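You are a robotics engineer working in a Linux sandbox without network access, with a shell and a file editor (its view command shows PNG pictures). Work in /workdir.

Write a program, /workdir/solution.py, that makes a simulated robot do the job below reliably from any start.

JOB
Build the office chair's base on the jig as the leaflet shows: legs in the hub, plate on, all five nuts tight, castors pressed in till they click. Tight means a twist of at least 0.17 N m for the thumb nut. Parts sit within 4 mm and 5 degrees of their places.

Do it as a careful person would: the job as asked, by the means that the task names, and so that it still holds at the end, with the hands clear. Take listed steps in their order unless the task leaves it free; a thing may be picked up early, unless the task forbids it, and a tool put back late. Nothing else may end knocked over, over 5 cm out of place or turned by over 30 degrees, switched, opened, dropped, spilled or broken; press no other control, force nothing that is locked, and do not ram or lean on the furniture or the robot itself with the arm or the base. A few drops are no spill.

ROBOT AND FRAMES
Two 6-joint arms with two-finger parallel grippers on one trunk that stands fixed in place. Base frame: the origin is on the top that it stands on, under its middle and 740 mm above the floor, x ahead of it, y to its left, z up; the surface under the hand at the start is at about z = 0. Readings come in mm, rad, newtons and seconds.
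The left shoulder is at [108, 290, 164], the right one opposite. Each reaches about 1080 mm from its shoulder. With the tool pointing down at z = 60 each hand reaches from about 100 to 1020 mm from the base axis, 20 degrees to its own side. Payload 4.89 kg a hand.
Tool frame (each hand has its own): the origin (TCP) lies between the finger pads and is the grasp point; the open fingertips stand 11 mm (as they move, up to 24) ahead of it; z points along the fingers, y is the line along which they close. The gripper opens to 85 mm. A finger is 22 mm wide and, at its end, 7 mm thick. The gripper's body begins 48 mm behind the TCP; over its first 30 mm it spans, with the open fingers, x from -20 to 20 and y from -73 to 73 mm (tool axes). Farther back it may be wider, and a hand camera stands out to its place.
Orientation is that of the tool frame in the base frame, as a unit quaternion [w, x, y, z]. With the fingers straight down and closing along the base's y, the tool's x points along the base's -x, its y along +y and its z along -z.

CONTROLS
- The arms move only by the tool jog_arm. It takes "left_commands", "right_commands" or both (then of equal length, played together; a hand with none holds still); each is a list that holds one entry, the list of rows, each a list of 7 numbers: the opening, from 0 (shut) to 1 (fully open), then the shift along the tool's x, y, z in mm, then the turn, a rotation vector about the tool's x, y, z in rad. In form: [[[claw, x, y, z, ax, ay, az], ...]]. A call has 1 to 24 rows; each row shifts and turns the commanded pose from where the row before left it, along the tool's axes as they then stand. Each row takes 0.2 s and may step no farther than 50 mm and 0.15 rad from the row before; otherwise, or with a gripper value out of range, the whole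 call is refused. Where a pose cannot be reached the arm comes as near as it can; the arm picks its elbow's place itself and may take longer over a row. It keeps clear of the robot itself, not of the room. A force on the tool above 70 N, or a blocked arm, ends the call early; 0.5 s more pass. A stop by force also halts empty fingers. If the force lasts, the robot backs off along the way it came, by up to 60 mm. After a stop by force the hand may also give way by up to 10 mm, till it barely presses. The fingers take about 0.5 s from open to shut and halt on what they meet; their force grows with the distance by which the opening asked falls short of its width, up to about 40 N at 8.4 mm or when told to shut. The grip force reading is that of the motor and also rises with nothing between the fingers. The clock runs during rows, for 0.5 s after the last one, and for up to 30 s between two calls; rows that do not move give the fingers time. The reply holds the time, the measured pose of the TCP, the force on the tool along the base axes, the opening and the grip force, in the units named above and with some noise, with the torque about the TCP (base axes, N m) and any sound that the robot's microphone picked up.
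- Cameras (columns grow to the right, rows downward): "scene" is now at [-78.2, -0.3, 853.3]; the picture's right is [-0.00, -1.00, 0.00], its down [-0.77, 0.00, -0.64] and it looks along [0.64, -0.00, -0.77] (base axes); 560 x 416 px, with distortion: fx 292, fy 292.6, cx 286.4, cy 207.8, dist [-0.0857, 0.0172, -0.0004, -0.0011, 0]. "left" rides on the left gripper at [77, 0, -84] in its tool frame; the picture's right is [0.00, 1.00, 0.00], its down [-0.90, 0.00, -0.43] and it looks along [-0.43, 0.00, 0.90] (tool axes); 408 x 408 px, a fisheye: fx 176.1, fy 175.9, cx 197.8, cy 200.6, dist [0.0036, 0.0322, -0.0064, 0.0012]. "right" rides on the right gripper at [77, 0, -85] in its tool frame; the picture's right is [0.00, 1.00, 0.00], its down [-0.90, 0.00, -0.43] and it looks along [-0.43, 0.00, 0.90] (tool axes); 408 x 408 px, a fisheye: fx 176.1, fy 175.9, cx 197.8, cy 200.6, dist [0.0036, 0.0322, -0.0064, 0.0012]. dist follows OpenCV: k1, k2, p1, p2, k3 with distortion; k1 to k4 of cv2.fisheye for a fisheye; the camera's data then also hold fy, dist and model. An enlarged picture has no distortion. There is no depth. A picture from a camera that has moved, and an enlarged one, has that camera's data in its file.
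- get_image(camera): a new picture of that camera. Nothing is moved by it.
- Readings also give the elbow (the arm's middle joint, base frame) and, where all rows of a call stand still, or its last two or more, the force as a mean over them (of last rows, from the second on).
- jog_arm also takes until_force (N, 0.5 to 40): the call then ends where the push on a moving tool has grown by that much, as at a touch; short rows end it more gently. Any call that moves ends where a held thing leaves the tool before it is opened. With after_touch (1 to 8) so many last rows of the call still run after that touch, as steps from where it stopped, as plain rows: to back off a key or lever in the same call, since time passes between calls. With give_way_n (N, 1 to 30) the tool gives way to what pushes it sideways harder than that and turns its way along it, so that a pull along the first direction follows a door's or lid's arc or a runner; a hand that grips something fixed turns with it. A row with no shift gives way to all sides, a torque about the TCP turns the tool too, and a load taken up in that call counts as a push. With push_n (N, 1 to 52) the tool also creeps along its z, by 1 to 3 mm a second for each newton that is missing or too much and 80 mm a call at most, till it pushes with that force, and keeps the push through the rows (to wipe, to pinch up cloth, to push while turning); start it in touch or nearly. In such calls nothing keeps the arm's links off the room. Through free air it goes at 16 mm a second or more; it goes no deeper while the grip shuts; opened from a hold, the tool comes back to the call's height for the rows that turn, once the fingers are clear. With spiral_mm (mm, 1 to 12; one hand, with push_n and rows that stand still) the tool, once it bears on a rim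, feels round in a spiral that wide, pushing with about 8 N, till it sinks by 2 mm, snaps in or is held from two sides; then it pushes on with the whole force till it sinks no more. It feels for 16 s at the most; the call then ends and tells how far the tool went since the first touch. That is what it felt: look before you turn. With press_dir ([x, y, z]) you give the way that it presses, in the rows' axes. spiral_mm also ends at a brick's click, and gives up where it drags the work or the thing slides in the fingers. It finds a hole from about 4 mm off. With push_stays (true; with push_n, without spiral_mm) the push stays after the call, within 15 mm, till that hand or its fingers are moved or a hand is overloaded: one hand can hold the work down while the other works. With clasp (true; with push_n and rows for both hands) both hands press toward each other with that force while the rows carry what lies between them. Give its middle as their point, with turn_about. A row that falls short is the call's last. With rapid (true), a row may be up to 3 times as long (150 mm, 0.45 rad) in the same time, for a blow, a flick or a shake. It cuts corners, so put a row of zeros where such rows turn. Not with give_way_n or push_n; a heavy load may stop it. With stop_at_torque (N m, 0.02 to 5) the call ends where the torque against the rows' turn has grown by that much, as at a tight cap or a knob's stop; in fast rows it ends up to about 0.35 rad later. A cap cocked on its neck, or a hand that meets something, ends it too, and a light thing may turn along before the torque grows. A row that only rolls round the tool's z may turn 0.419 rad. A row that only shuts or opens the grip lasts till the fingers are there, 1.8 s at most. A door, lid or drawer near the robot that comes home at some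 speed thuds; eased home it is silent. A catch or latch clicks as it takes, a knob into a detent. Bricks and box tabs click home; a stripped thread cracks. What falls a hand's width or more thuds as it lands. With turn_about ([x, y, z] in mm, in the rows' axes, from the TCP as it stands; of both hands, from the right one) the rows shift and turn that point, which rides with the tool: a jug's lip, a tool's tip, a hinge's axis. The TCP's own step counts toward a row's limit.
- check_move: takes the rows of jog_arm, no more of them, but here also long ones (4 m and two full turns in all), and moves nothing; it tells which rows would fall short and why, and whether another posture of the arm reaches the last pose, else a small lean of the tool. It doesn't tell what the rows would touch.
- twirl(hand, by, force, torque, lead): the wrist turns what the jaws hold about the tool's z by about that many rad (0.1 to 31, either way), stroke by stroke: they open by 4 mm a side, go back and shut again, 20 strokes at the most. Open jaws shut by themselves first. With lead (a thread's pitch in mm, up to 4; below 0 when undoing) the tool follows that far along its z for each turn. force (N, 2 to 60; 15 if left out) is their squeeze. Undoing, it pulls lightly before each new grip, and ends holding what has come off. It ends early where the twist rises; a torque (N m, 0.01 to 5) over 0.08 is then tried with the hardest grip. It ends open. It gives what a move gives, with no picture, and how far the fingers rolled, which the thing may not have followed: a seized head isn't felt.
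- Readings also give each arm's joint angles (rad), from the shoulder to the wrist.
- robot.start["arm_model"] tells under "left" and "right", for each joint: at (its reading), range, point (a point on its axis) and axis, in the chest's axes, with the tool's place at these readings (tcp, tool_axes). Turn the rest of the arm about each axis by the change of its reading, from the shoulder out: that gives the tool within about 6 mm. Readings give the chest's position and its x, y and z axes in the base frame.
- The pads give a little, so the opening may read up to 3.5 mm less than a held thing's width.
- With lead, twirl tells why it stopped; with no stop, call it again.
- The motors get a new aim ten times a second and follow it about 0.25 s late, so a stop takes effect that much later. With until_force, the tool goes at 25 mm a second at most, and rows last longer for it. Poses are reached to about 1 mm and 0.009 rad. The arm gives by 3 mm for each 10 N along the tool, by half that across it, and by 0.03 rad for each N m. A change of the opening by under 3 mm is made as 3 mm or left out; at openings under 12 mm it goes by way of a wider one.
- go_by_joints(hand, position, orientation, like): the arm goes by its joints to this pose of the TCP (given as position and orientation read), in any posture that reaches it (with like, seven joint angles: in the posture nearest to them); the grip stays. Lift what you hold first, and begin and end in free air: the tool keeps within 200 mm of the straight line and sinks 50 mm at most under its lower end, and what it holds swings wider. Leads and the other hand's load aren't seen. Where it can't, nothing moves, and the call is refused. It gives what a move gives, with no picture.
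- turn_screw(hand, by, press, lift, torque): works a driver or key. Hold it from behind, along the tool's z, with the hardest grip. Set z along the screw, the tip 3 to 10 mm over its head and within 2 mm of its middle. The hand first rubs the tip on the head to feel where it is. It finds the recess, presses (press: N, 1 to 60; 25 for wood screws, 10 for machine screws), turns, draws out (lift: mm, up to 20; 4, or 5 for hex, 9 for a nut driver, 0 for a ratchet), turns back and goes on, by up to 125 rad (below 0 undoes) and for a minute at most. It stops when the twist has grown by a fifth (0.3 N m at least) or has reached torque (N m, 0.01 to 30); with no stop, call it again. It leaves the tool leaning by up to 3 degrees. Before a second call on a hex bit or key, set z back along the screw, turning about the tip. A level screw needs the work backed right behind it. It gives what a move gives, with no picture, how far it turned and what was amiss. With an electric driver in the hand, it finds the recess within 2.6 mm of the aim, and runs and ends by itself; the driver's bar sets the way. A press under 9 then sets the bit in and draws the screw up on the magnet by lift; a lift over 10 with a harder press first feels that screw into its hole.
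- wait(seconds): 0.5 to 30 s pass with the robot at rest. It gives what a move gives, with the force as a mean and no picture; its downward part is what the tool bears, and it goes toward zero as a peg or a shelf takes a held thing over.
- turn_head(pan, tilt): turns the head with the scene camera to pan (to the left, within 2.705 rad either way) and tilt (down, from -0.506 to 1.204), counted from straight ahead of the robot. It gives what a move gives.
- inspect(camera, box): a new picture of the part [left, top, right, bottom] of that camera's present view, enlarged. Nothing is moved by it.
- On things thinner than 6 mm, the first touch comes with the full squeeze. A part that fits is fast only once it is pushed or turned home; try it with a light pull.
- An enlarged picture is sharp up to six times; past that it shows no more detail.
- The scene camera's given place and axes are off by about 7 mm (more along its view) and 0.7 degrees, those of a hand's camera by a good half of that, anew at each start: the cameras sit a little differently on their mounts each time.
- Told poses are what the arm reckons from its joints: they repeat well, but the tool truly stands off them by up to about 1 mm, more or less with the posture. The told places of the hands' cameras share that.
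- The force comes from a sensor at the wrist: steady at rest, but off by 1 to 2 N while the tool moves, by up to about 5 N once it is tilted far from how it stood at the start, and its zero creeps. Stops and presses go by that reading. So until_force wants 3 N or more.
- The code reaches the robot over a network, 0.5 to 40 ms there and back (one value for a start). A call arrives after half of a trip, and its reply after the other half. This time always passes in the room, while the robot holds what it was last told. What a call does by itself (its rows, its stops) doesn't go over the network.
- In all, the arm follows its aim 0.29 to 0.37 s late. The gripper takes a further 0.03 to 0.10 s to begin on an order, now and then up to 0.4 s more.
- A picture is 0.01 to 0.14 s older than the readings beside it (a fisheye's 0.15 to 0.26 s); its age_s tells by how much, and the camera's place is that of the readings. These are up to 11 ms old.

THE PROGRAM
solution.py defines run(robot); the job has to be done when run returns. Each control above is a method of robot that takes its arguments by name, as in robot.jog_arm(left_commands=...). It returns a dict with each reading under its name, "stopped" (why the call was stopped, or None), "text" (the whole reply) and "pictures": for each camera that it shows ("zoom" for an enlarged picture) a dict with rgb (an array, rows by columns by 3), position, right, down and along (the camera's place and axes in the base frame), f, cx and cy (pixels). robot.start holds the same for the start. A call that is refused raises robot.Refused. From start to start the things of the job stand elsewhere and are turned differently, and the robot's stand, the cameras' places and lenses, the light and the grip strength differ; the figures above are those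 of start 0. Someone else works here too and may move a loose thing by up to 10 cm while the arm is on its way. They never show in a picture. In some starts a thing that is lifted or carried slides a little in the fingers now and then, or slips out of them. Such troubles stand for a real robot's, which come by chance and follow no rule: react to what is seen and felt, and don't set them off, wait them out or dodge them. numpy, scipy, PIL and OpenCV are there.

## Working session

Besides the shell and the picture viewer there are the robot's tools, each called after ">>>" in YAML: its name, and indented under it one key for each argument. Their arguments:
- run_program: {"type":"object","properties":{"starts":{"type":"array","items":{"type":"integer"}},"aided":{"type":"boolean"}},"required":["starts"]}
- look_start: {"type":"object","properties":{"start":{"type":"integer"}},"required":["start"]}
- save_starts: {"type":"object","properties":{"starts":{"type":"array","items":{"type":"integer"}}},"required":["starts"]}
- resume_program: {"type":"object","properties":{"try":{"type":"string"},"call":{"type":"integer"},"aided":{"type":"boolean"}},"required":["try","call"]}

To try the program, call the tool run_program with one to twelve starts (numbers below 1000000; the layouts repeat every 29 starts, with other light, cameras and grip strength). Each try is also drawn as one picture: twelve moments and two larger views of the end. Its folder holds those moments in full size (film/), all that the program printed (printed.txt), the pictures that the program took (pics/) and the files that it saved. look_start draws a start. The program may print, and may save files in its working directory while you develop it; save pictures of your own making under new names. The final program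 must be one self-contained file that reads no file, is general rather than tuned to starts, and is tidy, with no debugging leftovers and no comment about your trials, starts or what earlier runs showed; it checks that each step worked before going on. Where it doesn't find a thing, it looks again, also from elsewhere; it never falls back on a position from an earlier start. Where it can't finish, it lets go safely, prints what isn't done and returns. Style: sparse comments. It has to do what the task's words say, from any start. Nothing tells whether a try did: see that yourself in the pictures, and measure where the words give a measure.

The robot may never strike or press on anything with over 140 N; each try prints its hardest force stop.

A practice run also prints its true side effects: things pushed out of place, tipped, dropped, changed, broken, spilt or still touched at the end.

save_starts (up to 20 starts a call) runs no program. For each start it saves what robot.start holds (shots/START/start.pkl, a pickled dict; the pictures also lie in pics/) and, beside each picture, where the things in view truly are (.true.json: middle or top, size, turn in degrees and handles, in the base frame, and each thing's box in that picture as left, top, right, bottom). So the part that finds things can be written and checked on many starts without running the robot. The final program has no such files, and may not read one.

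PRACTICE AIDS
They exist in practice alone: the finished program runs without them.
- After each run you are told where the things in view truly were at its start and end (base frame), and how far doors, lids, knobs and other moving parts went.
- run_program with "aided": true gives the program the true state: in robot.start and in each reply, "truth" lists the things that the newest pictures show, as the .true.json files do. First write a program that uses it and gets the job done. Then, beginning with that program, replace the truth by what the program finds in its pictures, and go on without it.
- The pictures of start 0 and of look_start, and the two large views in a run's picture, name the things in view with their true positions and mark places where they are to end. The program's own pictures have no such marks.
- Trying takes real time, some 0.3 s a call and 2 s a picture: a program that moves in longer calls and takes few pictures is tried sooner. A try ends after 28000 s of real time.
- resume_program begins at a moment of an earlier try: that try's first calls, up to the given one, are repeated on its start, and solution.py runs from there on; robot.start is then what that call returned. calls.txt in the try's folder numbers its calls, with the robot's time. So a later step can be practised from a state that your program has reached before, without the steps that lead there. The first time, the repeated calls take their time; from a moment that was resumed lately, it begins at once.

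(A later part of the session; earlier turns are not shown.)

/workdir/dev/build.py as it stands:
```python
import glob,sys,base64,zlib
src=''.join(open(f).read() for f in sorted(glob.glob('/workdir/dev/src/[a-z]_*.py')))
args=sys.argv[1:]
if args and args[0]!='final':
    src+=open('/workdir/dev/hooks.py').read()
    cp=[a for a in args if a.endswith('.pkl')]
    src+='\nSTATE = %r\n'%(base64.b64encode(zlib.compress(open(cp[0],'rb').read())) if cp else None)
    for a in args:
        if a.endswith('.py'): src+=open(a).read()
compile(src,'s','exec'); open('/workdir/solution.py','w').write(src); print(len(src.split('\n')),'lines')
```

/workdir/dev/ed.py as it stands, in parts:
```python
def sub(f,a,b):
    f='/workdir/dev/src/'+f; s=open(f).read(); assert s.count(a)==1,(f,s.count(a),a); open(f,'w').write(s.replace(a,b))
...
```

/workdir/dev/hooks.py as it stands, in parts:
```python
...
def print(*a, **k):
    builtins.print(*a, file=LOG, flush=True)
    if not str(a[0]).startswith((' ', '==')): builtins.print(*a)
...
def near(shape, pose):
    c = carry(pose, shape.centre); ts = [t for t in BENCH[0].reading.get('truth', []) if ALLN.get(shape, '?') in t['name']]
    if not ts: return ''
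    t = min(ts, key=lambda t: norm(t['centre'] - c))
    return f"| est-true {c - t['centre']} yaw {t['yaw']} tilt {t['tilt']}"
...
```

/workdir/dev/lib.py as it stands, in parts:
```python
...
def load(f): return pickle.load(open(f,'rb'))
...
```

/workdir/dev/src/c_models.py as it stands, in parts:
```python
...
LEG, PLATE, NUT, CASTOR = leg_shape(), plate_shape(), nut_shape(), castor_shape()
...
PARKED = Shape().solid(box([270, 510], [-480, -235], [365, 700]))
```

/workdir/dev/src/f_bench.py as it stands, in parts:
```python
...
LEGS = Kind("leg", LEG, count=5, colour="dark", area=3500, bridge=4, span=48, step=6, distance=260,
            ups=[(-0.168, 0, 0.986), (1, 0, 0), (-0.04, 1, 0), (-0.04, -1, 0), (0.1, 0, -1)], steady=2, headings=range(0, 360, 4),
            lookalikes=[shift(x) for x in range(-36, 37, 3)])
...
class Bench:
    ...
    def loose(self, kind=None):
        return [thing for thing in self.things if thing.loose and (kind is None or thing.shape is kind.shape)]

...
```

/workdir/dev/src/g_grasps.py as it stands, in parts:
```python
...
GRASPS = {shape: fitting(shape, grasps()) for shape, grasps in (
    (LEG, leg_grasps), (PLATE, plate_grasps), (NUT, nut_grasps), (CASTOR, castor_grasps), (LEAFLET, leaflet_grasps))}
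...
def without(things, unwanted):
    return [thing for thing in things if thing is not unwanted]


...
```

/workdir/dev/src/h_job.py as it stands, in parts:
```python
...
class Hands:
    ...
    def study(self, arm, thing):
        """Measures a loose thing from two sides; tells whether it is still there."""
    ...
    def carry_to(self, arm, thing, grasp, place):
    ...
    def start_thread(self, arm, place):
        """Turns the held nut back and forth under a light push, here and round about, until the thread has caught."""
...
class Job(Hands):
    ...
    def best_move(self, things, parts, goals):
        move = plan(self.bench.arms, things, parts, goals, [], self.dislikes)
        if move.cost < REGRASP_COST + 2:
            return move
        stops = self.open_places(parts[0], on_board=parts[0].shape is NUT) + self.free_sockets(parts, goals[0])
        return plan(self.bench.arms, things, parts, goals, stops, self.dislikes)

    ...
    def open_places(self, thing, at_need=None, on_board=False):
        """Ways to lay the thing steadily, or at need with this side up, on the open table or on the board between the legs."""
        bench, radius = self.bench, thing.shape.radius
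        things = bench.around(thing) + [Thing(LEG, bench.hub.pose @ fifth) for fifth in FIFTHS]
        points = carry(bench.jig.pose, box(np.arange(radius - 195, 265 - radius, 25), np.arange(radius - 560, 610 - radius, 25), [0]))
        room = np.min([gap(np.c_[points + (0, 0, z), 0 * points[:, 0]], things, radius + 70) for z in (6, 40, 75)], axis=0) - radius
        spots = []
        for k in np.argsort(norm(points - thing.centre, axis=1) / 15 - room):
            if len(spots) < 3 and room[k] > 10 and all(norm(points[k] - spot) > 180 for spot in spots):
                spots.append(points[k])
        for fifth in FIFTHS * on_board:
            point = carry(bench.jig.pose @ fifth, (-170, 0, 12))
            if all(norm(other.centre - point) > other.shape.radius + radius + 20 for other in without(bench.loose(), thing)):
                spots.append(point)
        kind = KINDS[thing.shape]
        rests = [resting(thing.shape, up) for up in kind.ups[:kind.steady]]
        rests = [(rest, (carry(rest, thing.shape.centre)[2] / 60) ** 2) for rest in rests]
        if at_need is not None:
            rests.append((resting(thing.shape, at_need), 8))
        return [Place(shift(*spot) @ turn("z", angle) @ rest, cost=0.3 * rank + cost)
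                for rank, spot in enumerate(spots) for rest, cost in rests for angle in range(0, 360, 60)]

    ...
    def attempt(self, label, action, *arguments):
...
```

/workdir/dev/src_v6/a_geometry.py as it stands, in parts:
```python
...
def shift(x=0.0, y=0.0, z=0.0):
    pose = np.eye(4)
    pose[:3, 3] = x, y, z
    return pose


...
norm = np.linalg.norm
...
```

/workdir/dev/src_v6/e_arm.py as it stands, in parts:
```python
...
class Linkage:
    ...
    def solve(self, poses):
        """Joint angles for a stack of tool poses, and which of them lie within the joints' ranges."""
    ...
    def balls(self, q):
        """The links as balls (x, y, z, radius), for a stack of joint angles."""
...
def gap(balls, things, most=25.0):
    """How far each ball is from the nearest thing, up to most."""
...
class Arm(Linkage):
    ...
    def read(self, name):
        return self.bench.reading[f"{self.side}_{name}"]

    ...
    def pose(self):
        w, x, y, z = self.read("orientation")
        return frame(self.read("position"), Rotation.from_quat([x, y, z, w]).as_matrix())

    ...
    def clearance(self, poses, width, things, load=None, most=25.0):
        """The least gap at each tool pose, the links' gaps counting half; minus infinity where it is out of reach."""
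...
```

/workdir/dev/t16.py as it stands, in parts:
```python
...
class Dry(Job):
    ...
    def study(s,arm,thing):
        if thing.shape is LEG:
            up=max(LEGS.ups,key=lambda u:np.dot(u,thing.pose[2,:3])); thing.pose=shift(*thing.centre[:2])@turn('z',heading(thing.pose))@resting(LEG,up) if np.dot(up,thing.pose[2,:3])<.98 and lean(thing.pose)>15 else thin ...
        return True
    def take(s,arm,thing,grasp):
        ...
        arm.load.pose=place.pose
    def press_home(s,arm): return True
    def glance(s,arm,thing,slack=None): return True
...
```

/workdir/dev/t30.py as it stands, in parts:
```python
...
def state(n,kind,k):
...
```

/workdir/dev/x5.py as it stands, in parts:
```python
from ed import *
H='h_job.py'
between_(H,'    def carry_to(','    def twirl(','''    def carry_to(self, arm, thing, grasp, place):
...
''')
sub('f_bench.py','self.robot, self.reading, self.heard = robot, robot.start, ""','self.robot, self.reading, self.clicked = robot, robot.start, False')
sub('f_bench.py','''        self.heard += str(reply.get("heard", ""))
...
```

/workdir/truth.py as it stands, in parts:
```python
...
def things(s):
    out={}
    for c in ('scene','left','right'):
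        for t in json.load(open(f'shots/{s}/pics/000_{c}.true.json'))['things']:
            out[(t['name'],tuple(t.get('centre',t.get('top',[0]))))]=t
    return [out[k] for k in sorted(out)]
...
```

```bash
cd /workdir/dev && timeout 300 python3 t30.py leg 20 1 > /tmp/a.txt; python3 t34.py /tmp/bad_leg_20.pkl /tmp/bad_leg_13.pkl /tmp/bad_leg_10.pkl /tmp/bad_leg_6.pkl| grep -v "goal\|upright" | cut -c1-220
```

```text
{'leg': 90, 'clamp plate': 180, 'thumb nut': 240, 'castor': 366, 'leaflet': 54}
/tmp/bad_leg_20.pkl 0 3 [ 546.13 -157.06   -2.82] ypr [-37.6   -5.71 180.  ] hub [665.  95.] spots {(np.float64(666.0), np.float64(-344.0))}
  left take [(81, 1)] 
     stand [(36, 2), (54, 2), (87, 1)]
  right take [(81, 1), (82, 1), (83, 0), (84, 0), (85, 2), (86, 2)] 
     stand [(14, 5), (15, 3), (16, 3), (17, 2), (32, 5), (33, 3), (34, 3), (35, 2), (36, 2), (50, 5), (51, 3), (52, 2), (53, 2), (54, 2), (63, 2), (64, 2), (65, 1), (74, 2), (75, 2), (76, 1), (85, 2), (86, 2), (87, 1), (
   cost inf without leaflet inf
    > [ 657. -344.] 3.741000694444445 [74, 75, 76]
    > [ 662. -352.] 3.741000694444445 [85, 86, 87]
    > [ 671. -352.] 3.741000694444445 [65, 85, 86, 87]
    > [ 675. -344.] 3.741000694444445 [63, 64, 65]
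    > [ 671. -336.] 3.741000694444445 [14, 15, 16, 17, 32, 33, 34, 35, 36, 50, 51, 52, 53, 54, 88, 89]
    > [ 662. -336.] 3.741000694444445 [17, 36, 52, 53, 54, 75, 76, 88, 89]
/tmp/bad_leg_13.pkl 4 4 [ 710.63 -333.2    -2.82] ypr [-44.55  -5.71 180.  ] hub [715.  -5.] spots {(np.float64(716.0), np.float64(-444.0))}
  left take [] 
     stand []
  right take [(81, 1), (82, 1), (83, 0), (84, 0)] 
     stand [(16, 2), (17, 2), (34, 2), (35, 2), (36, 2), (52, 2), (53, 2), (54, 2), (63, 2), (64, 2), (65, 1), (74, 2), (75, 2), (76, 1), (85, 2), (86, 2), (87, 1), (88, 0), (89, 0)]
   cost inf without leaflet inf
    > [ 707. -444.] 3.741000694444445 [74, 75, 76, 88, 89]
    > [ 712. -452.] 3.741000694444445 [85, 86, 87, 88, 89]
    > [ 721. -452.] 3.741000694444445 [65, 87, 88, 89]
    > [ 725. -444.] 3.741000694444445 [63, 64, 65, 88, 89]
    > [ 721. -436.] 3.741000694444445 [16, 17, 34, 35, 36, 52, 53, 54, 88, 89]
    > [ 712. -436.] 3.741000694444445 [54, 76, 88, 89]
/tmp/bad_leg_10.pkl 0 3 [ 591.65 -557.05   27.9 ] ypr [ 92.21   2.29 -90.  ] hub [665.  95.] spots {(np.float64(591.0), np.float64(-344.0)), (np.float64(791.0), np.float64(-344.0))}
  left take [] 
     stand [(17, 4), (63, 3), (64, 3), (65, 1), (76, 1)]
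  right take [(63, 1), (64, 1), (65, 1)] 
     stand [(14, 5), (15, 3), (16, 2), (17, 2), (32, 5), (33, 3), (34, 2), (35, 2), (36, 2), (50, 5), (51, 3), (52, 2), (53, 2), (54, 2), (63, 2), (64, 2), (65, 1), (74, 2), (75, 2), (76, 1), (85, 2), (86, 2), (87, 1), (
   cost inf without leaflet 42.33016367196503
    > [ 582. -344.] 3.741000694444445 [74, 75, 76]
    > [ 587. -352.] 3.741000694444445 [85, 86, 87]
    > [ 596. -352.] 3.741000694444445 [63, 64, 65, 85, 86, 87]
    > [ 600. -344.] 3.741000694444445 [63, 64, 65]
    > [ 596. -336.] 3.741000694444445 [14, 15, 16, 17, 32, 33, 34, 35, 36, 50, 51, 52, 53, 54, 88, 89]
    > [ 587. -336.] 3.741000694444445 [17, 36, 52, 53, 54, 75, 76, 88, 89]
    > [ 782. -344.] 4.041000694444445 [74, 75, 76]
    > [ 787. -352.] 4.041000694444445 [87]
    > [ 796. -352.] 4.041000694444445 [85, 86, 87]
    > [ 800. -344.] 4.041000694444445 [63, 64, 65]
    > [ 796. -336.] 4.041000694444445 [88, 89]
    > [ 787. -336.] 4.041000694444445 [16, 17, 34, 35, 36, 52, 53, 54, 88, 89]
/tmp/bad_leg_6.pkl 4 3 [ 665.53 -269.14   27.9 ] ypr [-127.55    2.29   90.  ] hub [715.  -5.] spots {(np.float64(641.0), np.float64(-419.0)), (np.float64(841.0), np.float64(-444.0))}
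  left take [] 
     stand [(36, 4)]
  right take [(66, 7), (67, 2), (68, 1), (69, 1), (70, 0), (71, 0), (72, 0), (73, 0)] 
     stand [(14, 5), (15, 3), (16, 2), (17, 2), (32, 5), (33, 3), (34, 2), (35, 2), (36, 2), (50, 5), (51, 3), (52, 2), (53, 2), (54, 2), (63, 2), (64, 2), (65, 1), (74, 2), (75, 2), (76, 1), (85, 2), (86, 2), (87, 1), (
   cost inf without leaflet inf
    > [ 632. -419.] 3.741000694444445 [74, 75, 76, 86, 88, 89]
    > [ 637. -427.] 3.741000694444445 [85, 86, 87, 88, 89]
    > [ 646. -427.] 3.741000694444445 [63, 64, 65, 87, 88, 89]
    > [ 650. -419.] 3.741000694444445 [35, 63, 64, 65, 88, 89]
    > [ 646. -411.] 3.741000694444445 [14, 15, 16, 17, 32, 33, 34, 35, 36, 50, 51, 52, 53, 54, 88, 89]
    > [ 637. -411.] 3.741000694444445 [54, 75, 76, 88, 89]
    > [ 832. -444.] 4.041000694444445 [74, 75, 76, 88, 89]
    > [ 837. -452.] 4.041000694444445 []
    > [ 846. -452.] 4.041000694444445 [85, 86, 87]
    > [ 850. -444.] 4.041000694444445 [63, 64, 65, 88, 89]
    > [ 846. -436.] 4.041000694444445 [88, 89]
    > [ 837. -436.] 4.041000694444445 [17, 36, 52, 53, 54, 88, 89]
```

```bash
cd /workdir/dev && cat > t35.py <<'E'
__name__='x'; exec(open('t30.py').read())
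n,k,P=pickle.load(open('/tmp/bad_leg_20.pkl','rb')); j,st=state(n,LEGS,k); b=j.bench
t=b.loose(LEGS)[0]; t.pose=P
for o in b.loose(LEGS):
    if o is not t: b.things.remove(o)
th=without(b.things,t); stand=[p for p in j.open_places(t) if p.pose[2,0]>.9]
g=GRASPS[LEG][88]
for p in stand:
    T=p.pose@g.pose; M=np.array([T,shift(z=50)@T]); q,ok=b.right.solve(M); print(T[:3,3],q[1],ok,b.right.clearance(M,47,th))
    for o in th+[b.left.parked]:
        A=b.right.balls(q); ga=gap(A.reshape(-1,4),[o]).reshape(A.shape[:2])
        if ga.min()<8: print('   ',nm(o) if o.shape is not PARKED else 'parked',ga.min(),np.unravel_index(ga.argmin(),ga.shape))
E
python3 t35.py
```

```text
{'leg': 90, 'clamp plate': 180, 'thumb nut': 240, 'castor': 366, 'leaflet': 54}
[ 653.1  -343.75  217.88] [-0.1   0.23  1.52  1.75  1.57 -0.1 ] [ True  True] [-1.64 -1.64]
    room 0.7155417718576018 (np.int64(0), np.int64(17))
[ 659.67 -355.14  217.88] [-0.12  0.24  1.5   1.74  1.57 -1.16] [ True  True] [-6.3 -6.3]
    room -8.599382950440713 (np.int64(0), np.int64(17))
[ 672.82 -355.14  217.88] [-0.11  0.27  1.46  1.73  1.57 -2.21] [ True  True] [-6.45 -6.45]
    room -8.891918077522632 (np.int64(0), np.int64(17))
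[ 679.4  -343.75  217.88] [-0.09  0.29  1.44  1.73  1.57  3.05] [False False] [-inf -inf]
    room 0.2380770790588258 (np.int64(0), np.int64(17))
[ 672.82 -332.36  217.88] [-0.08  0.28  1.45  1.73  1.57  2.02] [ True  True] [2.82 2.82]
[ 659.67 -332.36  217.88] [-0.08  0.25  1.49  1.74  1.57  0.97] [ True  True] [2.92 2.92]
```

```bash
cd /workdir/dev && python3 - <<'E'
from ed import *
sub('h_job.py',"            if len(spots) < 3 and room[k] > 10 and all(norm(points[k] - spot) > 180 for spot in spots):\n                spots.append(points[k])\n",
"            if len(spots) < 3 and room[k] > 10 and all(norm(points[k] - spot) > spacing for spot in spots):\n                spots.append(points[k])\n")
sub('h_job.py',"        for k in np.argsort(norm(points - thing.centre, axis=1) / 15 - room):\n            if len(spots) < 3 and",
"        for spacing, k in itertools.product((180, 45), np.argsort(norm(points - thing.centre, axis=1) / 15 - room)):\n            if len(spots) < 4 and")
sub('h_job.py',"for rest, cost in rests for angle in range(0, 360, 60)]","for rest, cost in rests for angle in range(0, 360, 30)]")
sub('h_job.py',"stops = self.open_places(parts[0], on_board=parts[0].shape is NUT)","stops = self.open_places(parts[0], parts[0].pose[2, :3], parts[0].shape is NUT)")
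E
grep -n "def open_places" -A26 src/h_job.py; (timeout 550 python3 t30.py leg 20 1 > /tmp/a.txt &  timeout 550 python3 t30.py leg 20 2 > /tmp/b.txt; wait); cut -c1-200 /tmp/a.txt /tmp/b.txt
```

```text
436:    def open_places(self, thing, at_need=None, on_board=False):
437-        """Ways to lay the thing steadily, or at need with this side up, on the open table or on the board between the legs."""
438-        bench, radius = self.bench, thing.shape.radius
439-        things = bench.around(thing) + [Thing(LEG, bench.hub.pose @ fifth) for fifth in FIFTHS]
440-        points = carry(bench.jig.pose, box(np.arange(radius - 195, 265 - radius, 25), np.arange(radius - 560, 610 - radius, 25), [0]))
441-        room = np.min([gap(np.c_[points + (0, 0, z), 0 * points[:, 0]], things, radius + 70) for z in (6, 40, 75)], axis=0) - radius
442-        spots = []
443-        for spacing, k in itertools.product((180, 45), np.argsort(norm(points - thing.centre, axis=1) / 15 - room)):
444-            if len(spots) < 4 and room[k] > 10 and all(norm(points[k] - spot) > spacing for spot in spots):
445-                spots.append(points[k])
446-        for fifth in FIFTHS * on_board:
447-            point = carry(bench.jig.pose @ fifth, (-170, 0, 12))
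448-            if all(norm(other.centre - point) > other.shape.radius + radius + 20 for other in without(bench.loose(), thing)):
449-                spots.append(point)
450-        kind = KINDS[thing.shape]
451-        rests = [resting(thing.shape, up) for up in kind.ups[:kind.steady]]
452-        rests = [(rest, (carry(rest, thing.shape.centre)[2] / 60) ** 2) for rest in rests]
453-        if at_need is not None:
454-            rests.append((resting(thing.shape, at_need), 8))
455-        return [Place(shift(*spot) @ turn("z", angle) @ rest, cost=0.3 * rank + cost)
456-                for rank, spot in enumerate(spots) for rest, cost in rests for angle in range(0, 360, 30)]
457-
458-    def free_sockets(self, parts, goal):
459-        """Sockets in which a castor can be taken anew; in the goal's own it has only to be swivelled."""
460-        bench = self.bench
461-        taken = [thing.pose[:3, 3] for thing in bench.things if thing.shape is CASTOR and [thing] != parts]
462-        legs = [Thing(LEG, bench.hub.pose @ fifth) for fifth in FIFTHS if parts[0].shape is CASTOR]
{'leg': 90, 'clamp plate': 180, 'thumb nut': 240, 'castor': 366, 'leaflet': 54}
ok  17 4 [ 180. -295.] z22 (-0.04, 1, 0) yaw -160 LEAF0,40[l1] Rle23>table Rle4  5s
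BAD 4 0 [ 258. -138.] z34 (0.1, 0, -1) yaw 15  leg 1: there is no way to take a leg to its seat 3s
ok  16 1 [ 263. -242.] z22 (-0.04, -1, 0) yaw 39 Rca3>table Rle49>table Rle24>table Rle6  3s
ok  2 2 [ 150. -193.] z34 (-0.04, -1, 0) yaw -32 Lth1>table LEAF0,40[l2] Rle31>table Rle13>table Rle0  10s
ok  6 0 [196. -69.] z34 (-0.04, 1, 0) yaw -42 Lca3>table LEAF0,-160[r1] Lle92>table Rle48>table Rle25>table Lle5  8s
ok  4 3 [-137. -392.] z22 (-0.04, 1, 0) yaw -128 Rle48>table Rle25>table Lle8  3s
ok  15 4 [ 259. -425.] z22 (0.1, 0, -1) yaw -6 Rle64>table Rle38>table Rle20>table Rle4  5s
ok  6 4 [  42. -488.] z22 (0.1, 0, -1) yaw 62 Rle36>table Rle18>table Rle4  2s
ok  13 3 [-205. -312.] z22 (0.1, 0, -1) yaw -66 Lth0>table Lth0>table LEAF0,120[r3] Rle23>table Rle6  9s
ok  0 3 [ -70. -497.] z22 (-0.04, -1, 0) yaw 92 Rle23>table Rle6  2s
ok  3 2 [-239. -183.] z34 (-0.04, 1, 0) yaw 139 LEAF0,-160[l3] Rle9>table LEAF-25,160[l2] Rle55>table Rle30>table Rle13>table Rle1  15s
ok  13 4 [-151. -463.] z18 (-0.168, 0, 0.986) yaw 93 LEAF0,40[r3] Rle1  1s
ok  4 4 [ 105. -436.] z22 (0.1, 0, -1) yaw -45 Rle62>table Rle36>table Rle19>table Rle4  5s
ok  1 2 [ -36. -207.] z34 (-0.04, 1, 0) yaw -55 LEAF0,120[r5] Rle29>table Rle11>table Rle0  7s
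ok  11 3 [ -88. -276.] z22 (-0.04, -1, 0) yaw 130 Rle24>table Rle6  1s
ok  12 3 [ 232. -155.] z34 (-0.04, -1, 0) yaw 178 Rle45>table Rle26>table Rle12>table Rle1  3s
ok  14 4 [ 260. -299.] z18 (-0.168, 0, 0.986) yaw 106 Rle0  0s
ok  11 4 [ 125. -406.] z22 (0.1, 0, -1) yaw -39 Rle60>table Rle35>table Rle18>table Rle4  4s
ok  2 4 [ 188. -305.] z18 (-0.168, 0, 0.986) yaw -9 Rle0  0s
ok  0 3 [   2. -346.] z22 (0.1, 0, -1) yaw -38 Rle25>table Lle6  1s
1 of 20
{'leg': 90, 'clamp plate': 180, 'thumb nut': 240, 'castor': 366, 'leaflet': 54}
ok  5 4 [-191. -472.] z22 (-0.04, -1, 0) yaw 97 Lca1>table LEAF0,40[r2] Rle47>table Rle24>table Rle5  11s
ok  3 3 [-213. -284.] z22 (-0.04, 1, 0) yaw -117 Rle47>table Rle24>table Rle6  4s
ok  10 3 [-239. -399.] z22 (-0.04, -1, 0) yaw -44 Rle55>table Rle27>table Rle6  3s
ok  1 2 [ 193. -178.] z34 (-0.04, -1, 0) yaw 144 LEAF0,160[r6] Rle31>table Rle13>table Rle0  7s
ok  11 1 [-175. -450.] z22 (0.1, 0, -1) yaw -166 Rle73>table Rle48>table Rle21>table Rle4  6s
ok  17 1 [-200. -409.] z18 (-0.168, 0, 0.986) yaw -143 Rle0  0s
ok  14 3 [  58. -247.] z30 (-0.168, 0, 0.986) yaw -13 Lle1  0s
BAD 9 4 [-115. -475.] z22 (-0.04, 1, 0) yaw 143  leg 5: there is no way to take a leg to its seat 0s
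ok  8 4 [   4. -497.] z22 (-0.04, 1, 0) yaw 56 LEAF0,40[r2] Rle22>table Rle4  4s
BAD 7 3 [ 258. -470.] z22 (0.1, 0, -1) yaw -105  leg 4: there is no way to take a leg to its seat 0s
ok  17 2 [-263. -408.] z22 (0.1, 0, -1) yaw -16 Rle46>table Rle26>table Rle12>table Rle1  4s
ok  15 4 [ 160. -297.] z22 (0.1, 0, -1) yaw 171 Rle38>table Rle20>table Rle4  3s
ok  9 1 [ 261. -478.] z22 (-0.04, -1, 0) yaw -45 Rle76>table Rle52>table Rle25>table Rle6  5s
ok  4 0 [ 247. -378.] z22 (0.1, 0, -1) yaw 51 Rle64>table Rle39>table Rle22>table Lle8  5s
ok  10 1 [-250. -265.] z22 (-0.04, 1, 0) yaw -146 Rle45>table Rle22>table Rle4  4s
ok  12 2 [102. -54.] z34 (-0.04, -1, 0) yaw 85 Lth0>table LEAF0,120[r1] Rle52>table Rle29>table Rle12>table Rle0  11s
BAD 7 0 [ 264. -366.] z22 (-0.04, -1, 0) yaw 91  leg 1: there is no way to take a leg to its seat 0s
ok  4 3 [-235. -402.] z22 (-0.04, 1, 0) yaw 26 Rle27>table Lle8  2s
ok  15 4 [ 258. -493.] z22 (0.1, 0, -1) yaw 104 LEAF0,40[l3] Rle37>table Rle19>table Rle4  5s
ok  12 3 [-143. -143.] z34 (-0.04, -1, 0) yaw 83 Rle48>table Rle26>table Rle12>table Rle1  3s
3 of 20
```

```bash
cd /workdir/dev && python3 - <<'E'
from ed import *
sub('h_job.py',"stops = self.open_places(parts[0], parts[0].pose[2, :3], parts[0].shape is NUT)","stops = self.open_places(parts[0], on_board=parts[0].shape is NUT)")
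sub('f_bench.py',"(0.1, 0, -1)], steady=2,","(0.1, 0, -1)], steady=5,")
sub('h_job.py',"if len(spots) < 4 and","if len(spots) < 3 and")
sub('h_job.py',"for rest, cost in rests for angle in range(0, 360, 30)]","for rest, cost in rests for angle in range(0, 360, 30 if kind is LEGS else 60)]")
E
(timeout 550 python3 t30.py leg 20 1 > /tmp/a.txt &  timeout 550 python3 t30.py leg 20 2 > /tmp/b.txt; wait); cut -c1-200 /tmp/a.txt /tmp/b.txt | grep "BAD\| of "; awk '{print $NF}' /tmp/a.txt | tr '\n' ' '
cat > e31.py <<'E'
def run(robot):
    j = Job(robot); b = j.bench
    def topple(up):
      for _ in range(5):
        leg = b.loose(LEGS)[0]
        j.study(b.right, leg); leg = b.loose(LEGS)[0]; print('NOW up', leg.pose[2, :3], near(LEG, leg.pose))
        if leg.pose[2, :3] @ up > .9: return
        m = j.move = j.best_move(b.things, [leg], [p for p in j.open_places(leg) if p.pose[2, :3] @ up > .9])
        if m.cost == np.inf: print('no way'); return
        j.carry_to(m.arm, leg, m.grasp, m.place)
    for st in j.steps[:4]: j.attempt(*st)
    j.attempt('topple', topple, (0, 1, 0))
    j.attempt('topple2', topple, (0, 0, -1))
    j.attempt(*j.steps[4])
E
python3 build.py dev e31.py ../runs/029_start14/cp_leg1.pkl
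```

```text
BAD 4 0 [ 258. -138.] z34 (0.1, 0, -1) yaw 15  leg 1: there is no way to take a leg to its seat 2s
1 of 20
BAD 9 4 [-115. -475.] z22 (-0.04, 1, 0) yaw 143  leg 5: there is no way to take a leg to its seat 0s
BAD 7 3 [ 258. -470.] z22 (0.1, 0, -1) yaw -105  leg 4: there is no way to take a leg to its seat 0s
BAD 7 0 [ 264. -366.] z22 (-0.04, -1, 0) yaw 91  leg 1: there is no way to take a leg to its seat 0s
3 of 20
54} 3s 2s 2s 3s 6s 2s 3s 2s 6s 1s 12s 1s 3s 5s 1s 3s 0s 4s 0s 1s 20 1871 lines
```

>>> resume_program:
  try: "029_start14"
  call: 78
  aided: true

```text
start 14: the program ran to its end; ended at 666 s after 232 calls; force stops 0; side effects: none; picture: runs/038_start14/film.png
truly, at the start (base frame, mm): base leg middle [790.0, -356.0, 17.0], turned 90.0 degrees; base leg middle [710.0, -356.0, 17.0], turned 90.0 degrees; base leg middle [630.0, -356.0, 17.0], turned 90.0 degrees; base leg middle [550.0, -356.0, 17.0], turned 90.0 degrees; base leg middle [470.0, -356.0, 17.0], turned 90.0 degrees; clamp plate middle [786.0, 571.0, 9.0], turned -134.0 degrees; twin-wheel castor middle [595.0, 479.0, 24.0], turned 46.0 degrees; thumb nut middle [646.0, 311.0, 11.0], turned -66.0 degrees; twin-wheel castor middle [792.0, 439.0, 24.0], turned 47.0 degrees; thumb nut middle [738.0, 323.0, 11.0], turned 158.0 degrees; twin-wheel castor middle [516.0, 287.0, 24.0], turned -60.0 degrees; thumb nut middle [492.0, 516.0, 11.0], turned 84.0 degrees; twin-wheel castor middle [608.0, 590.0, 24.0], turned 10.0 degrees; thumb nut middle [395.0, 515.0, 11.0], turned 91.0 degrees; twin-wheel castor middle [337.0, 387.0, 24.0], turned 142.0 degrees; thumb nut middle [436.0, 435.0, 11.0], turned 24.0 degrees
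truly, at the end (base frame, mm): base leg middle [540.0, -46.0, 51.0], turned -144.0 degrees; base leg middle [712.0, 192.0, 51.0], turned 72.0 degrees; base leg middle [713.0, -102.0, 51.0], turned -72.0 degrees; base leg middle [540.0, 136.0, 51.0], turned 144.0 degrees; base leg middle [820.0, 45.0, 51.0], turned 0.0 degrees; clamp plate middle [786.0, 571.0, 9.0], turned -134.0 degrees; twin-wheel castor middle [595.0, 479.0, 24.0], turned 46.0 degrees; thumb nut middle [646.0, 311.0, 11.0], turned -66.0 degrees; twin-wheel castor middle [792.0, 439.0, 24.0], turned 47.0 degrees; thumb nut middle [738.0, 323.0, 11.0], turned 158.0 degrees; twin-wheel castor middle [516.0, 287.0, 24.0], turned -60.0 degrees; thumb nut middle [492.0, 516.0, 11.0], turned 84.0 degrees; twin-wheel castor middle [608.0, 590.0, 24.0], turned 10.0 degrees; thumb nut middle [395.0, 515.0, 11.0], turned 91.0 degrees; twin-wheel castor middle [337.0, 387.0, 24.0], turned 142.0 degrees; thumb nut middle [436.0, 435.0, 11.0], turned 24.0 degrees
NOW up [-0.2 -0.   1. ] | est-true [-0.4  0.3  0.7] yaw 90.0 tilt 10
NOW up [ 1. -0. -0.] | est-true [ 0.2  0.6 -0.6] yaw 1.0 tilt 90
NOW up [-0.  1. -0.] | est-true [ 0.9  0.3 -0.5] yaw 62.0 tilt 90
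NOW up [-0.1  1.   0. ] | est-true [2.2 0.3 0.2] yaw 62.0 tilt 90
NOW up [ 1. -0. -0.] | est-true [-1.5  0.7 -0.6] yaw -64.0 tilt 90
NOW up [ 1.  0. -0.] | est-true [-0.9 -1.  -0.9] yaw -120.0 tilt 90
NOW up [ 0.1 -0.  -1. ] | est-true [-0.4  0.4 -1.6] yaw 30.0 tilt 174
```

```bash
cd /workdir/dev && awk '/== leg 5/{f=1} f' ../runs/038_start14/log.txt | grep -v "look_at\|recognise" | cut -c1-200 | head -40
```

```text
== leg 5 call 253 t=533.5 real 296 missing [0, 0, 0, 0]
  make_room #253 cost 39.9
    study leg [256, 258] [-0.3 -0.3 -0.4 -0.2 -0.  -0. ] 0.74 118 | est-true [-0.7  0.1 -2. ] yaw 30.0 tilt 174
  take #258 right leg at [ 665.3 -394.8   20. ] cost 39.9 w 46.3 g [131.3  -0.  -24. ] ypr [ -0.  -36.9  -0. ] to table [ 608.7 -398.8  -38.8] ypr [ 30. -90.   0.]
    glance leg [261] [-0.4 -0.6  0.9 -0.   0.1  0. ] 0.73 44 | est-true [-1.1 -0.4 -1.1] yaw 30.0 tilt 174
    grip #263 w=46.8 F=[0.8, 0.6, -1.3] T=[-0.21, 0.17, 0.0]
   -> width 46.8
  set_down #264 
    fitted leg [267] [1.1 0.7 0.6 0.2 0.9 0.1] 0.70 27 | est-true [ 0.1  1.1 -0.9] yaw -109.0 tilt 90
    #268 t=574.9 jog_arm {'until_force': 4} p=[628.8, -387.4, 91.7] F=[0.9, 1.2, -5.2] w=46.8 g=36.7 ['stopped in row 13 (right hand): TOUCH']
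  make_room #270 cost 22.5
    study leg [273, 275] [ 0.9  0.6 -0.6 -0.4 -0.1 -0.1] 0.72 92 | est-true [-0.5 -0.8 -1. ] yaw -151.0 tilt 90
  take #275 right leg at [ 617.5 -393.8  114.9] cost 22.6 w 35.6 g [256.7   0.    4. ] ypr [  0. -90.   0.] to table [ 616.6 -385.1  -38.8] ypr [-90. -90.   0.]
    glance leg [277] [ 0.6  0.6  0.3 -0.1  0.1  0.1] 0.81 75 | est-true [ 0.1 -0.2 -0.8] yaw -151.0 tilt 90
    grip #279 w=35.6 F=[0.6, -0.3, 0.2] T=[0.05, 0.07, 0.02]
   -> width 35.6
  set_down #280 
    fitted leg [282] [ 0.8  0.   1.1  0.   0.2 -0.3] 0.94 95 | est-true [0.5 0.7 0.5] yaw -129.0 tilt 90
    #283 t=607.0 jog_arm {'until_force': 4} p=[616.8, -381.2, 217.2] F=[0.7, 0.1, -2.1] w=35.6 g=36.7 ['stopped in row 13 (right hand): TOUCH']
    study leg [288, 290] [ 0.4  0.8 -1.   1.2 -0.3  0.2] 0.83 142 | est-true [-0.2  0.5 -0.5] yaw 90.0 tilt 90
  take #290 right leg at [ 617.8 -393.5  115.4] cost 4.0 w 47.3 g [118.    0.   -0.6] ypr [180. -30. 180.] to seat [664.6  44.6  62. ] ypr [-71.9   0.    0. ]
    glance leg [292] [ 0.3  0.1  0.5 -0.1  0.2  0.3] 0.95 79 | est-true [ 0.   0.6 -0.1] yaw 90.0 tilt 90
    grip #294 w=47.7 F=[1.3, 0.6, -0.8] T=[-0.24, 0.14, -0.33]
   -> width 47.7
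  insert #295 
    fitted leg [298] [ 0.6  1.5 -0.4 -0.   0.   0.4] 0.83 26 | est-true [ 0.7 -1.4  2.7] yaw -71.0 tilt 3
    hover hub [298] [ 0.6  0.2 -0.  -0.  -0.   0. ] 0.85 77 
    #300 t=646.6 jog_arm {'until_force': 5} p=[701.8, -69.5, 89.0] F=[-1.1, -1.4, -1.4] w=47.1 g=35.7 ['stopped in row 10 (right hand): TOUCH']
    #301 t=653.2 jog_arm {'push_n': 10, 'spiral_mm': 4} p=[702.6, -71.4, 78.4] F=[-1.4, -2.5, -0.8] w=47.1 g=35.6 ['the right tool went since the first touch: [0.8, -2.2, -10.5]', 'stopped in row 6 (r
    fitted leg [302] [-0.4  0.6 -5.3  0.1  7.3  0. ] 0.94 26 | est-true [ 1.  -0.7  3.4] yaw -72.0 tilt 7
    fitted leg [305] [ 0.   0.1 -1.1 -0.   1.2  0. ] 0.97 37 | est-true [ 1.1 -0.1  2.4] yaw -72.0 tilt 2
    hover hub [305] [ 0.6 -0.2  0.   0.   0.  -0. ] 0.90 89 
    #307 t=662.4 jog_arm {'until_force': 5} p=[701.6, -68.2, 62.9] F=[-1.3, -1.1, -0.9] w=47.1 g=35.4 ['stopped in row 19 (right hand): TOUCH']
   -> depth [ 0.3  0.6 -0.5 -0.2 -0.2  0. ]
    glance leg [310] [-0.3 -0.1  0.1  0.1 -0.4 -0.1] 0.94 82 | est-true [ 0.1 -0.8  2.1] yaw -72.0 tilt 0
```

```bash
cd /workdir/dev && (timeout 570 python3 t16.py 0 1 2 3 4 5 6 7 8 > /tmp/a.txt & timeout 570 python3 t16.py 9 10 11 12 13 14 15 16 17 > /tmp/b.txt; wait); cut -c1-420 /tmp/a.txt /tmp/b.txt
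```

```text
{'leg': 90, 'clamp plate': 180, 'thumb nut': 240, 'castor': 366, 'leaflet': 54}
{'leg': 90, 'clamp plate': 180, 'thumb nut': 240, 'castor': 366, 'leaflet': 54}Traceback (most recent call last):
  File "allsrc", line 872, in call
AttributeError: 'FakeRobot' object has no attribute 'jog_arm'

During handling of the above exception, another exception occurred:

Traceback (most recent call last):
  File "/workdir/dev/t16.py", line 41, in <module>
    ok=j.attempt(*st); j.log.append('|')
  File "allsrc", line 1710, in attempt
  File "allsrc", line 1507, in fit_nut
  File "allsrc", line 1539, in mount
  File "allsrc", line 1345, in carry_to
  File "allsrc", line 1372, in start_thread
  File "allsrc", line 1299, in hover
  File "allsrc", line 766, in travel
  File "allsrc", line 775, in make_way
  File "allsrc", line 692, in jog
  File "allsrc", line 873, in call
AttributeError: 'FakeRobot' object has no attribute 'Refused'
Traceback (most recent call last):
  File "allsrc", line 872, in call
AttributeError: 'FakeRobot' object has no attribute 'jog_arm'

During handling of the above exception, another exception occurred:

Traceback (most recent call last):
  File "/workdir/dev/t16.py", line 41, in <module>
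    ok=j.attempt(*st); j.log.append('|')
  File "allsrc", line 1710, in attempt
  File "allsrc", line 1507, in fit_nut
  File "allsrc", line 1539, in mount
  File "allsrc", line 1345, in carry_to
  File "allsrc", line 1372, in start_thread
  File "allsrc", line 1299, in hover
  File "allsrc", line 766, in travel
  File "allsrc", line 775, in make_way
  File "allsrc", line 692, in jog
  File "allsrc", line 873, in call
AttributeError: 'FakeRobot' object has no attribute 'Refused'
```

```bash
cd /workdir/dev && python3 - <<'E'
s=open('t16.py').read()
s=s.replace("    def press_home(s,arm)","    def start_thread(s,arm,place): arm.load.pose=place.pose\n    def press_home(s,arm)")
i=s.index("        if thing.shape is LEG:\n            up=max"); j=s.index("        return True",i); s=s[:i]+s[j:]
open('t16.py','w').write(s)
E
(timeout 570 python3 t16.py 0 1 2 3 4 5 6 7 8 > /tmp/a.txt & timeout 570 python3 t16.py 9 10 11 12 13 14 15 16 17 > /tmp/b.txt; wait); cut -c1-420 /tmp/a.txt /tmp/b.txt
```

```text
{'leg': 90, 'clamp plate': 180, 'thumb nut': 240, 'castor': 366, 'leaflet': 54}
0 [665.  95.] Lle1 | Rle0 | LEAF0,40[l1] Rle0 | Rle2 | Rle0 | Lcl11 | Lth0 | Lth0 | Lth0 | Lth0 | Lth2 | LEAF0,-80[l2] Lca4 Lca2 | Lca4 Rca0 | Lca16>table Lca6>own Lca0~ Lca0 | Lca6>own Lca0~ Lca0 | Lca13>table Lca6>own Lca0~ Lca0 | LEAF0,0[l2] 48s
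1 [615. -55.] Rle0 | Rle1 | LEAF0,120[r5] Rle0 | Rle2 | Rle0 | Lcl0 | Lth0 | Lth0 | Lth0 | Lth0 | Lca4>table Lth0 | Lca6 Lca16 | Lca6>own Rca0~ Rca0 | Lca6>own Lca0~ Lca0 | Lca12>own Rca1~ Rca1 | Lca7>own Rca0~ Rca0 | LEAF0,0[r5] 34s
2 [615.  45.] Rle0 | Rle0 | Rle0 | Rle2 | Rle0 | Lcl0 | Lth0 | Lth0 | Lth0 | Lth0 | Lth1 | Lca6 Lca1 | Lca6>own Rca0~ Rca0 | Lca6 Lca0 | Lca10>own Lca0~ Lca0 | Lca9 Lca1 | 24s
3 [665.  45.] Rle0 | Rle0 | Rle0 | Rle2 | Rle0 | Lcl0 | Lth0 | Lth0 | Lth0 | Lth1 | Lth6 | Rca12 Rca18 | Lca6>own Rca0~ Rca0 | Lca7>own Lca0~ Lca0 | Lca11>own Lca0~ Lca0 | Lca5 Lca1 | 31s
4 [715.  -5.] Rle0 | Rle0 | Rle1 | Rle2 | Rle0 | Lcl0 | Lth0 | Lth0 | Lth0 | Lth1 | Lth2 | Lca13 Lca28 | Lca8>own Rca0~ Rca0 | Lca16>table Lca6>own Lca0~ Lca0 | Lca13>table Lca6>own Lca0~ Lca0 | Lca13>table Lca4 Rca0 | 46s
5 [665. -55.] Rle0 | Rle0 | Rle0 | Rle2 | Rle1 | Lcl0 | Lth0 | Lth0 | Lth0 | Lth0 | Lth0 | Lca9 Lca18 | Lca8>own Rca0~ Rca0 | Lca11>own Lca0~ Lca0 | Lca6>own Rca1~ Rca1 | Lca5 Rca0 | 33s
6 [765.  -5.] Lca3>table LEAF0,-200[r1] Lle3 | Rle0 | Lth0>table LEAF0,160[r2] Rle2 | Rle2 | Rle0 | Lcl2 | Lth0 | Lth0 | Lth1 | Lth0 | Lth0 | LEAF0,-80[l1] Lca10 Lca19 | Lca9>own Rca1~ Rca0 | Lca6 Lca0 | Lca6>own Lca0~ Lca0 | Lca5 Rca0 | LEAF0,0[l1] 52s
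7 [765.  -5.] Rle7 | Rle0 | Lth0>table LEAF0,120[l1] Rle2 | Rle2 | Rle0 | Lcl2 | Lth0 | Lth0 | Lth1 | Lth0 | Lth1 | LEAF0,-120[l1] Lca10 Lca19 | Lca8>own Rca0~ Rca0 | Lca4 Lca0 | Lca16>table Lca6>own Lca0~ Lca0 | Lca14>table Lca4 Rca0 | LEAF0,0[l1] 51s
8 [665. -55.] Rle0 | Lth3>table Rle0 | Rle0 | Rle2 | Rle6 | Lcl0 | Lth0 | Lth0 | Lth0 | Lth0 | Lth4 | Lca9 Lca18 | Lca8>own Rca0~ Rca0 | Lca6>own Lca0~ Lca0 | Lca10 Rca1 | Lca11>table Lca4 Rca0 | 21s
{'leg': 90, 'clamp plate': 180, 'thumb nut': 240, 'castor': 366, 'leaflet': 54}
9 [715.  45.] Lca4>table Rle1 | Rle0 | Lth0>table LEAF-25,120[l1] Rle2 | Rle2 | Rle0 | Lcl2 | Lth0 | Lth0 | Lth0 | Lth0 | Lth0 | LEAF0,-40[l1] Lca9 Lca18 | Lca6>own Rca0~ Rca0 | Lca7 Lca0 | Lca8>own Lca0~ Lca0 | Lca11>own Rca0~ Rca0 | LEAF0,0[l1] 46s
10 [665.  45.] Lca9>table Rle0 | Rle0 | Rle0 | Rle2 | Rle0 | Lcl10 | Lth0 | Lth0 | Lth0 | Lth0 | Lth0 | Rca3 Rca2 | Lca1 Rca0 | Lca8>own Lca0~ Lca0 | Lca10>own Lca0~ Lca0 | Lca9 Lca1 | 23s
11 [665.  45.] Rle0 | Rle0 | Rle1 | Rle2 | Rle0 | Lcl0 | Lth0 | Lth0 | Lth0 | Lth0 | Lth0 | LEAF0,40[l1] Rca3 Rca3 | Lca6>own Rca0~ Rca0 | Lca13>own Lca0~ Lca0 | Lca8>own Lca0~ Lca0 | Lca11>table Lca4 Lca1 | LEAF0,0[l1] 36s
12 [ 715. -105.] Lca4>table Rle0 | Rle0 | Rle0 | Rle1 | Rle0 | Lcl0 | Lth0 | Lth0 | Lth1 | Lth0 | Lth0 | Lca10 Rca3 | Rca13>table Rca4 Rca0 | Lca6>own Lca0~ Lca0 | Lca6>own Rca0~ Rca0 | Lca11 Rca0 | 34s
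13 [ 615. -105.] Rle2 | Rle3 | LEAF0,-200[l3] Rle2 | Rle7 | Lth0>table Lth0>table LEAF0,80[l3] Rle0 | Lcl0 | Lth0 | Lth0 | Lth0 | Lth0 | Lth0 | Lca11 Lca23 | Rca7>own Rca0~ Rca0 | Lca8>own Lca0~ Lca0 | Lca8>own Rca0~ Rca0 | Lca12>table Lca4 Rca0 | LEAF0,0[r3] 45s
14 [665.  45.] Rle0 | Rle0 | Rle2 | Rle2 | Rle0 | Lcl0 | Lth0 | Lth0 | Lth0 | Lth0 | Lth1 | LEAF0,-40[l2] Lca4 Lca14 | Lca6>own Rca0~ Rca0 | Lca4 Lca0 | Lca7>own Lca1~ Lca0 | Lca9 Lca1 | LEAF0,0[l2] 32s
15 [615.  -5.] Lca4>table Rle0 | Rle0 | Rle0 | Rle2 | Rle0 | Lcl0 | Lth0 | Lth0 | Lth1 | Lth1 | Lth2 | Lca4 Lca3 | Lca6>own Rca0~ Rca0 | Lca6 Lca0 | Lca10>own Lca0~ Lca0 | Lca10>own Rca0~ Rca0 | 28s
16 [665.  -5.] Rle0 | Lca3>table Rle0 | Rle1 | Rle2 | Rle0 | Lcl0 | Lth0 | Lth0 | Lth0 | Lth0 | Lth0 | Lca15 Rca29 | Lca6>own Rca0~ Rca0 | Lca6>own Lca0~ Lca0 | Lca9>own Rca1~ Lca0 | Lca18>table Lca4 Rca0 | 38s
17 [715.  45.] Lle2 | Rle0 | LEAF0,160[l1] Rle0 | Rle2 | Rle0 | LEAF0,0[l1] Lcl0 | Lth0 | Lth0 | Lth0 | Lth1 | Lth1 | Lca10 Lca21 | Lca8 Rca0 | Lca11>own Lca1~ Lca0 | Lca8>own Lca0~ Lca0 | Lca12>table Lca4 Rca0 | 32s
```

```bash
cd /workdir/dev && rm -rf src_v6 && cp -r src src_v6 && python3 build.py dev
```

```text
1857 lines
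```

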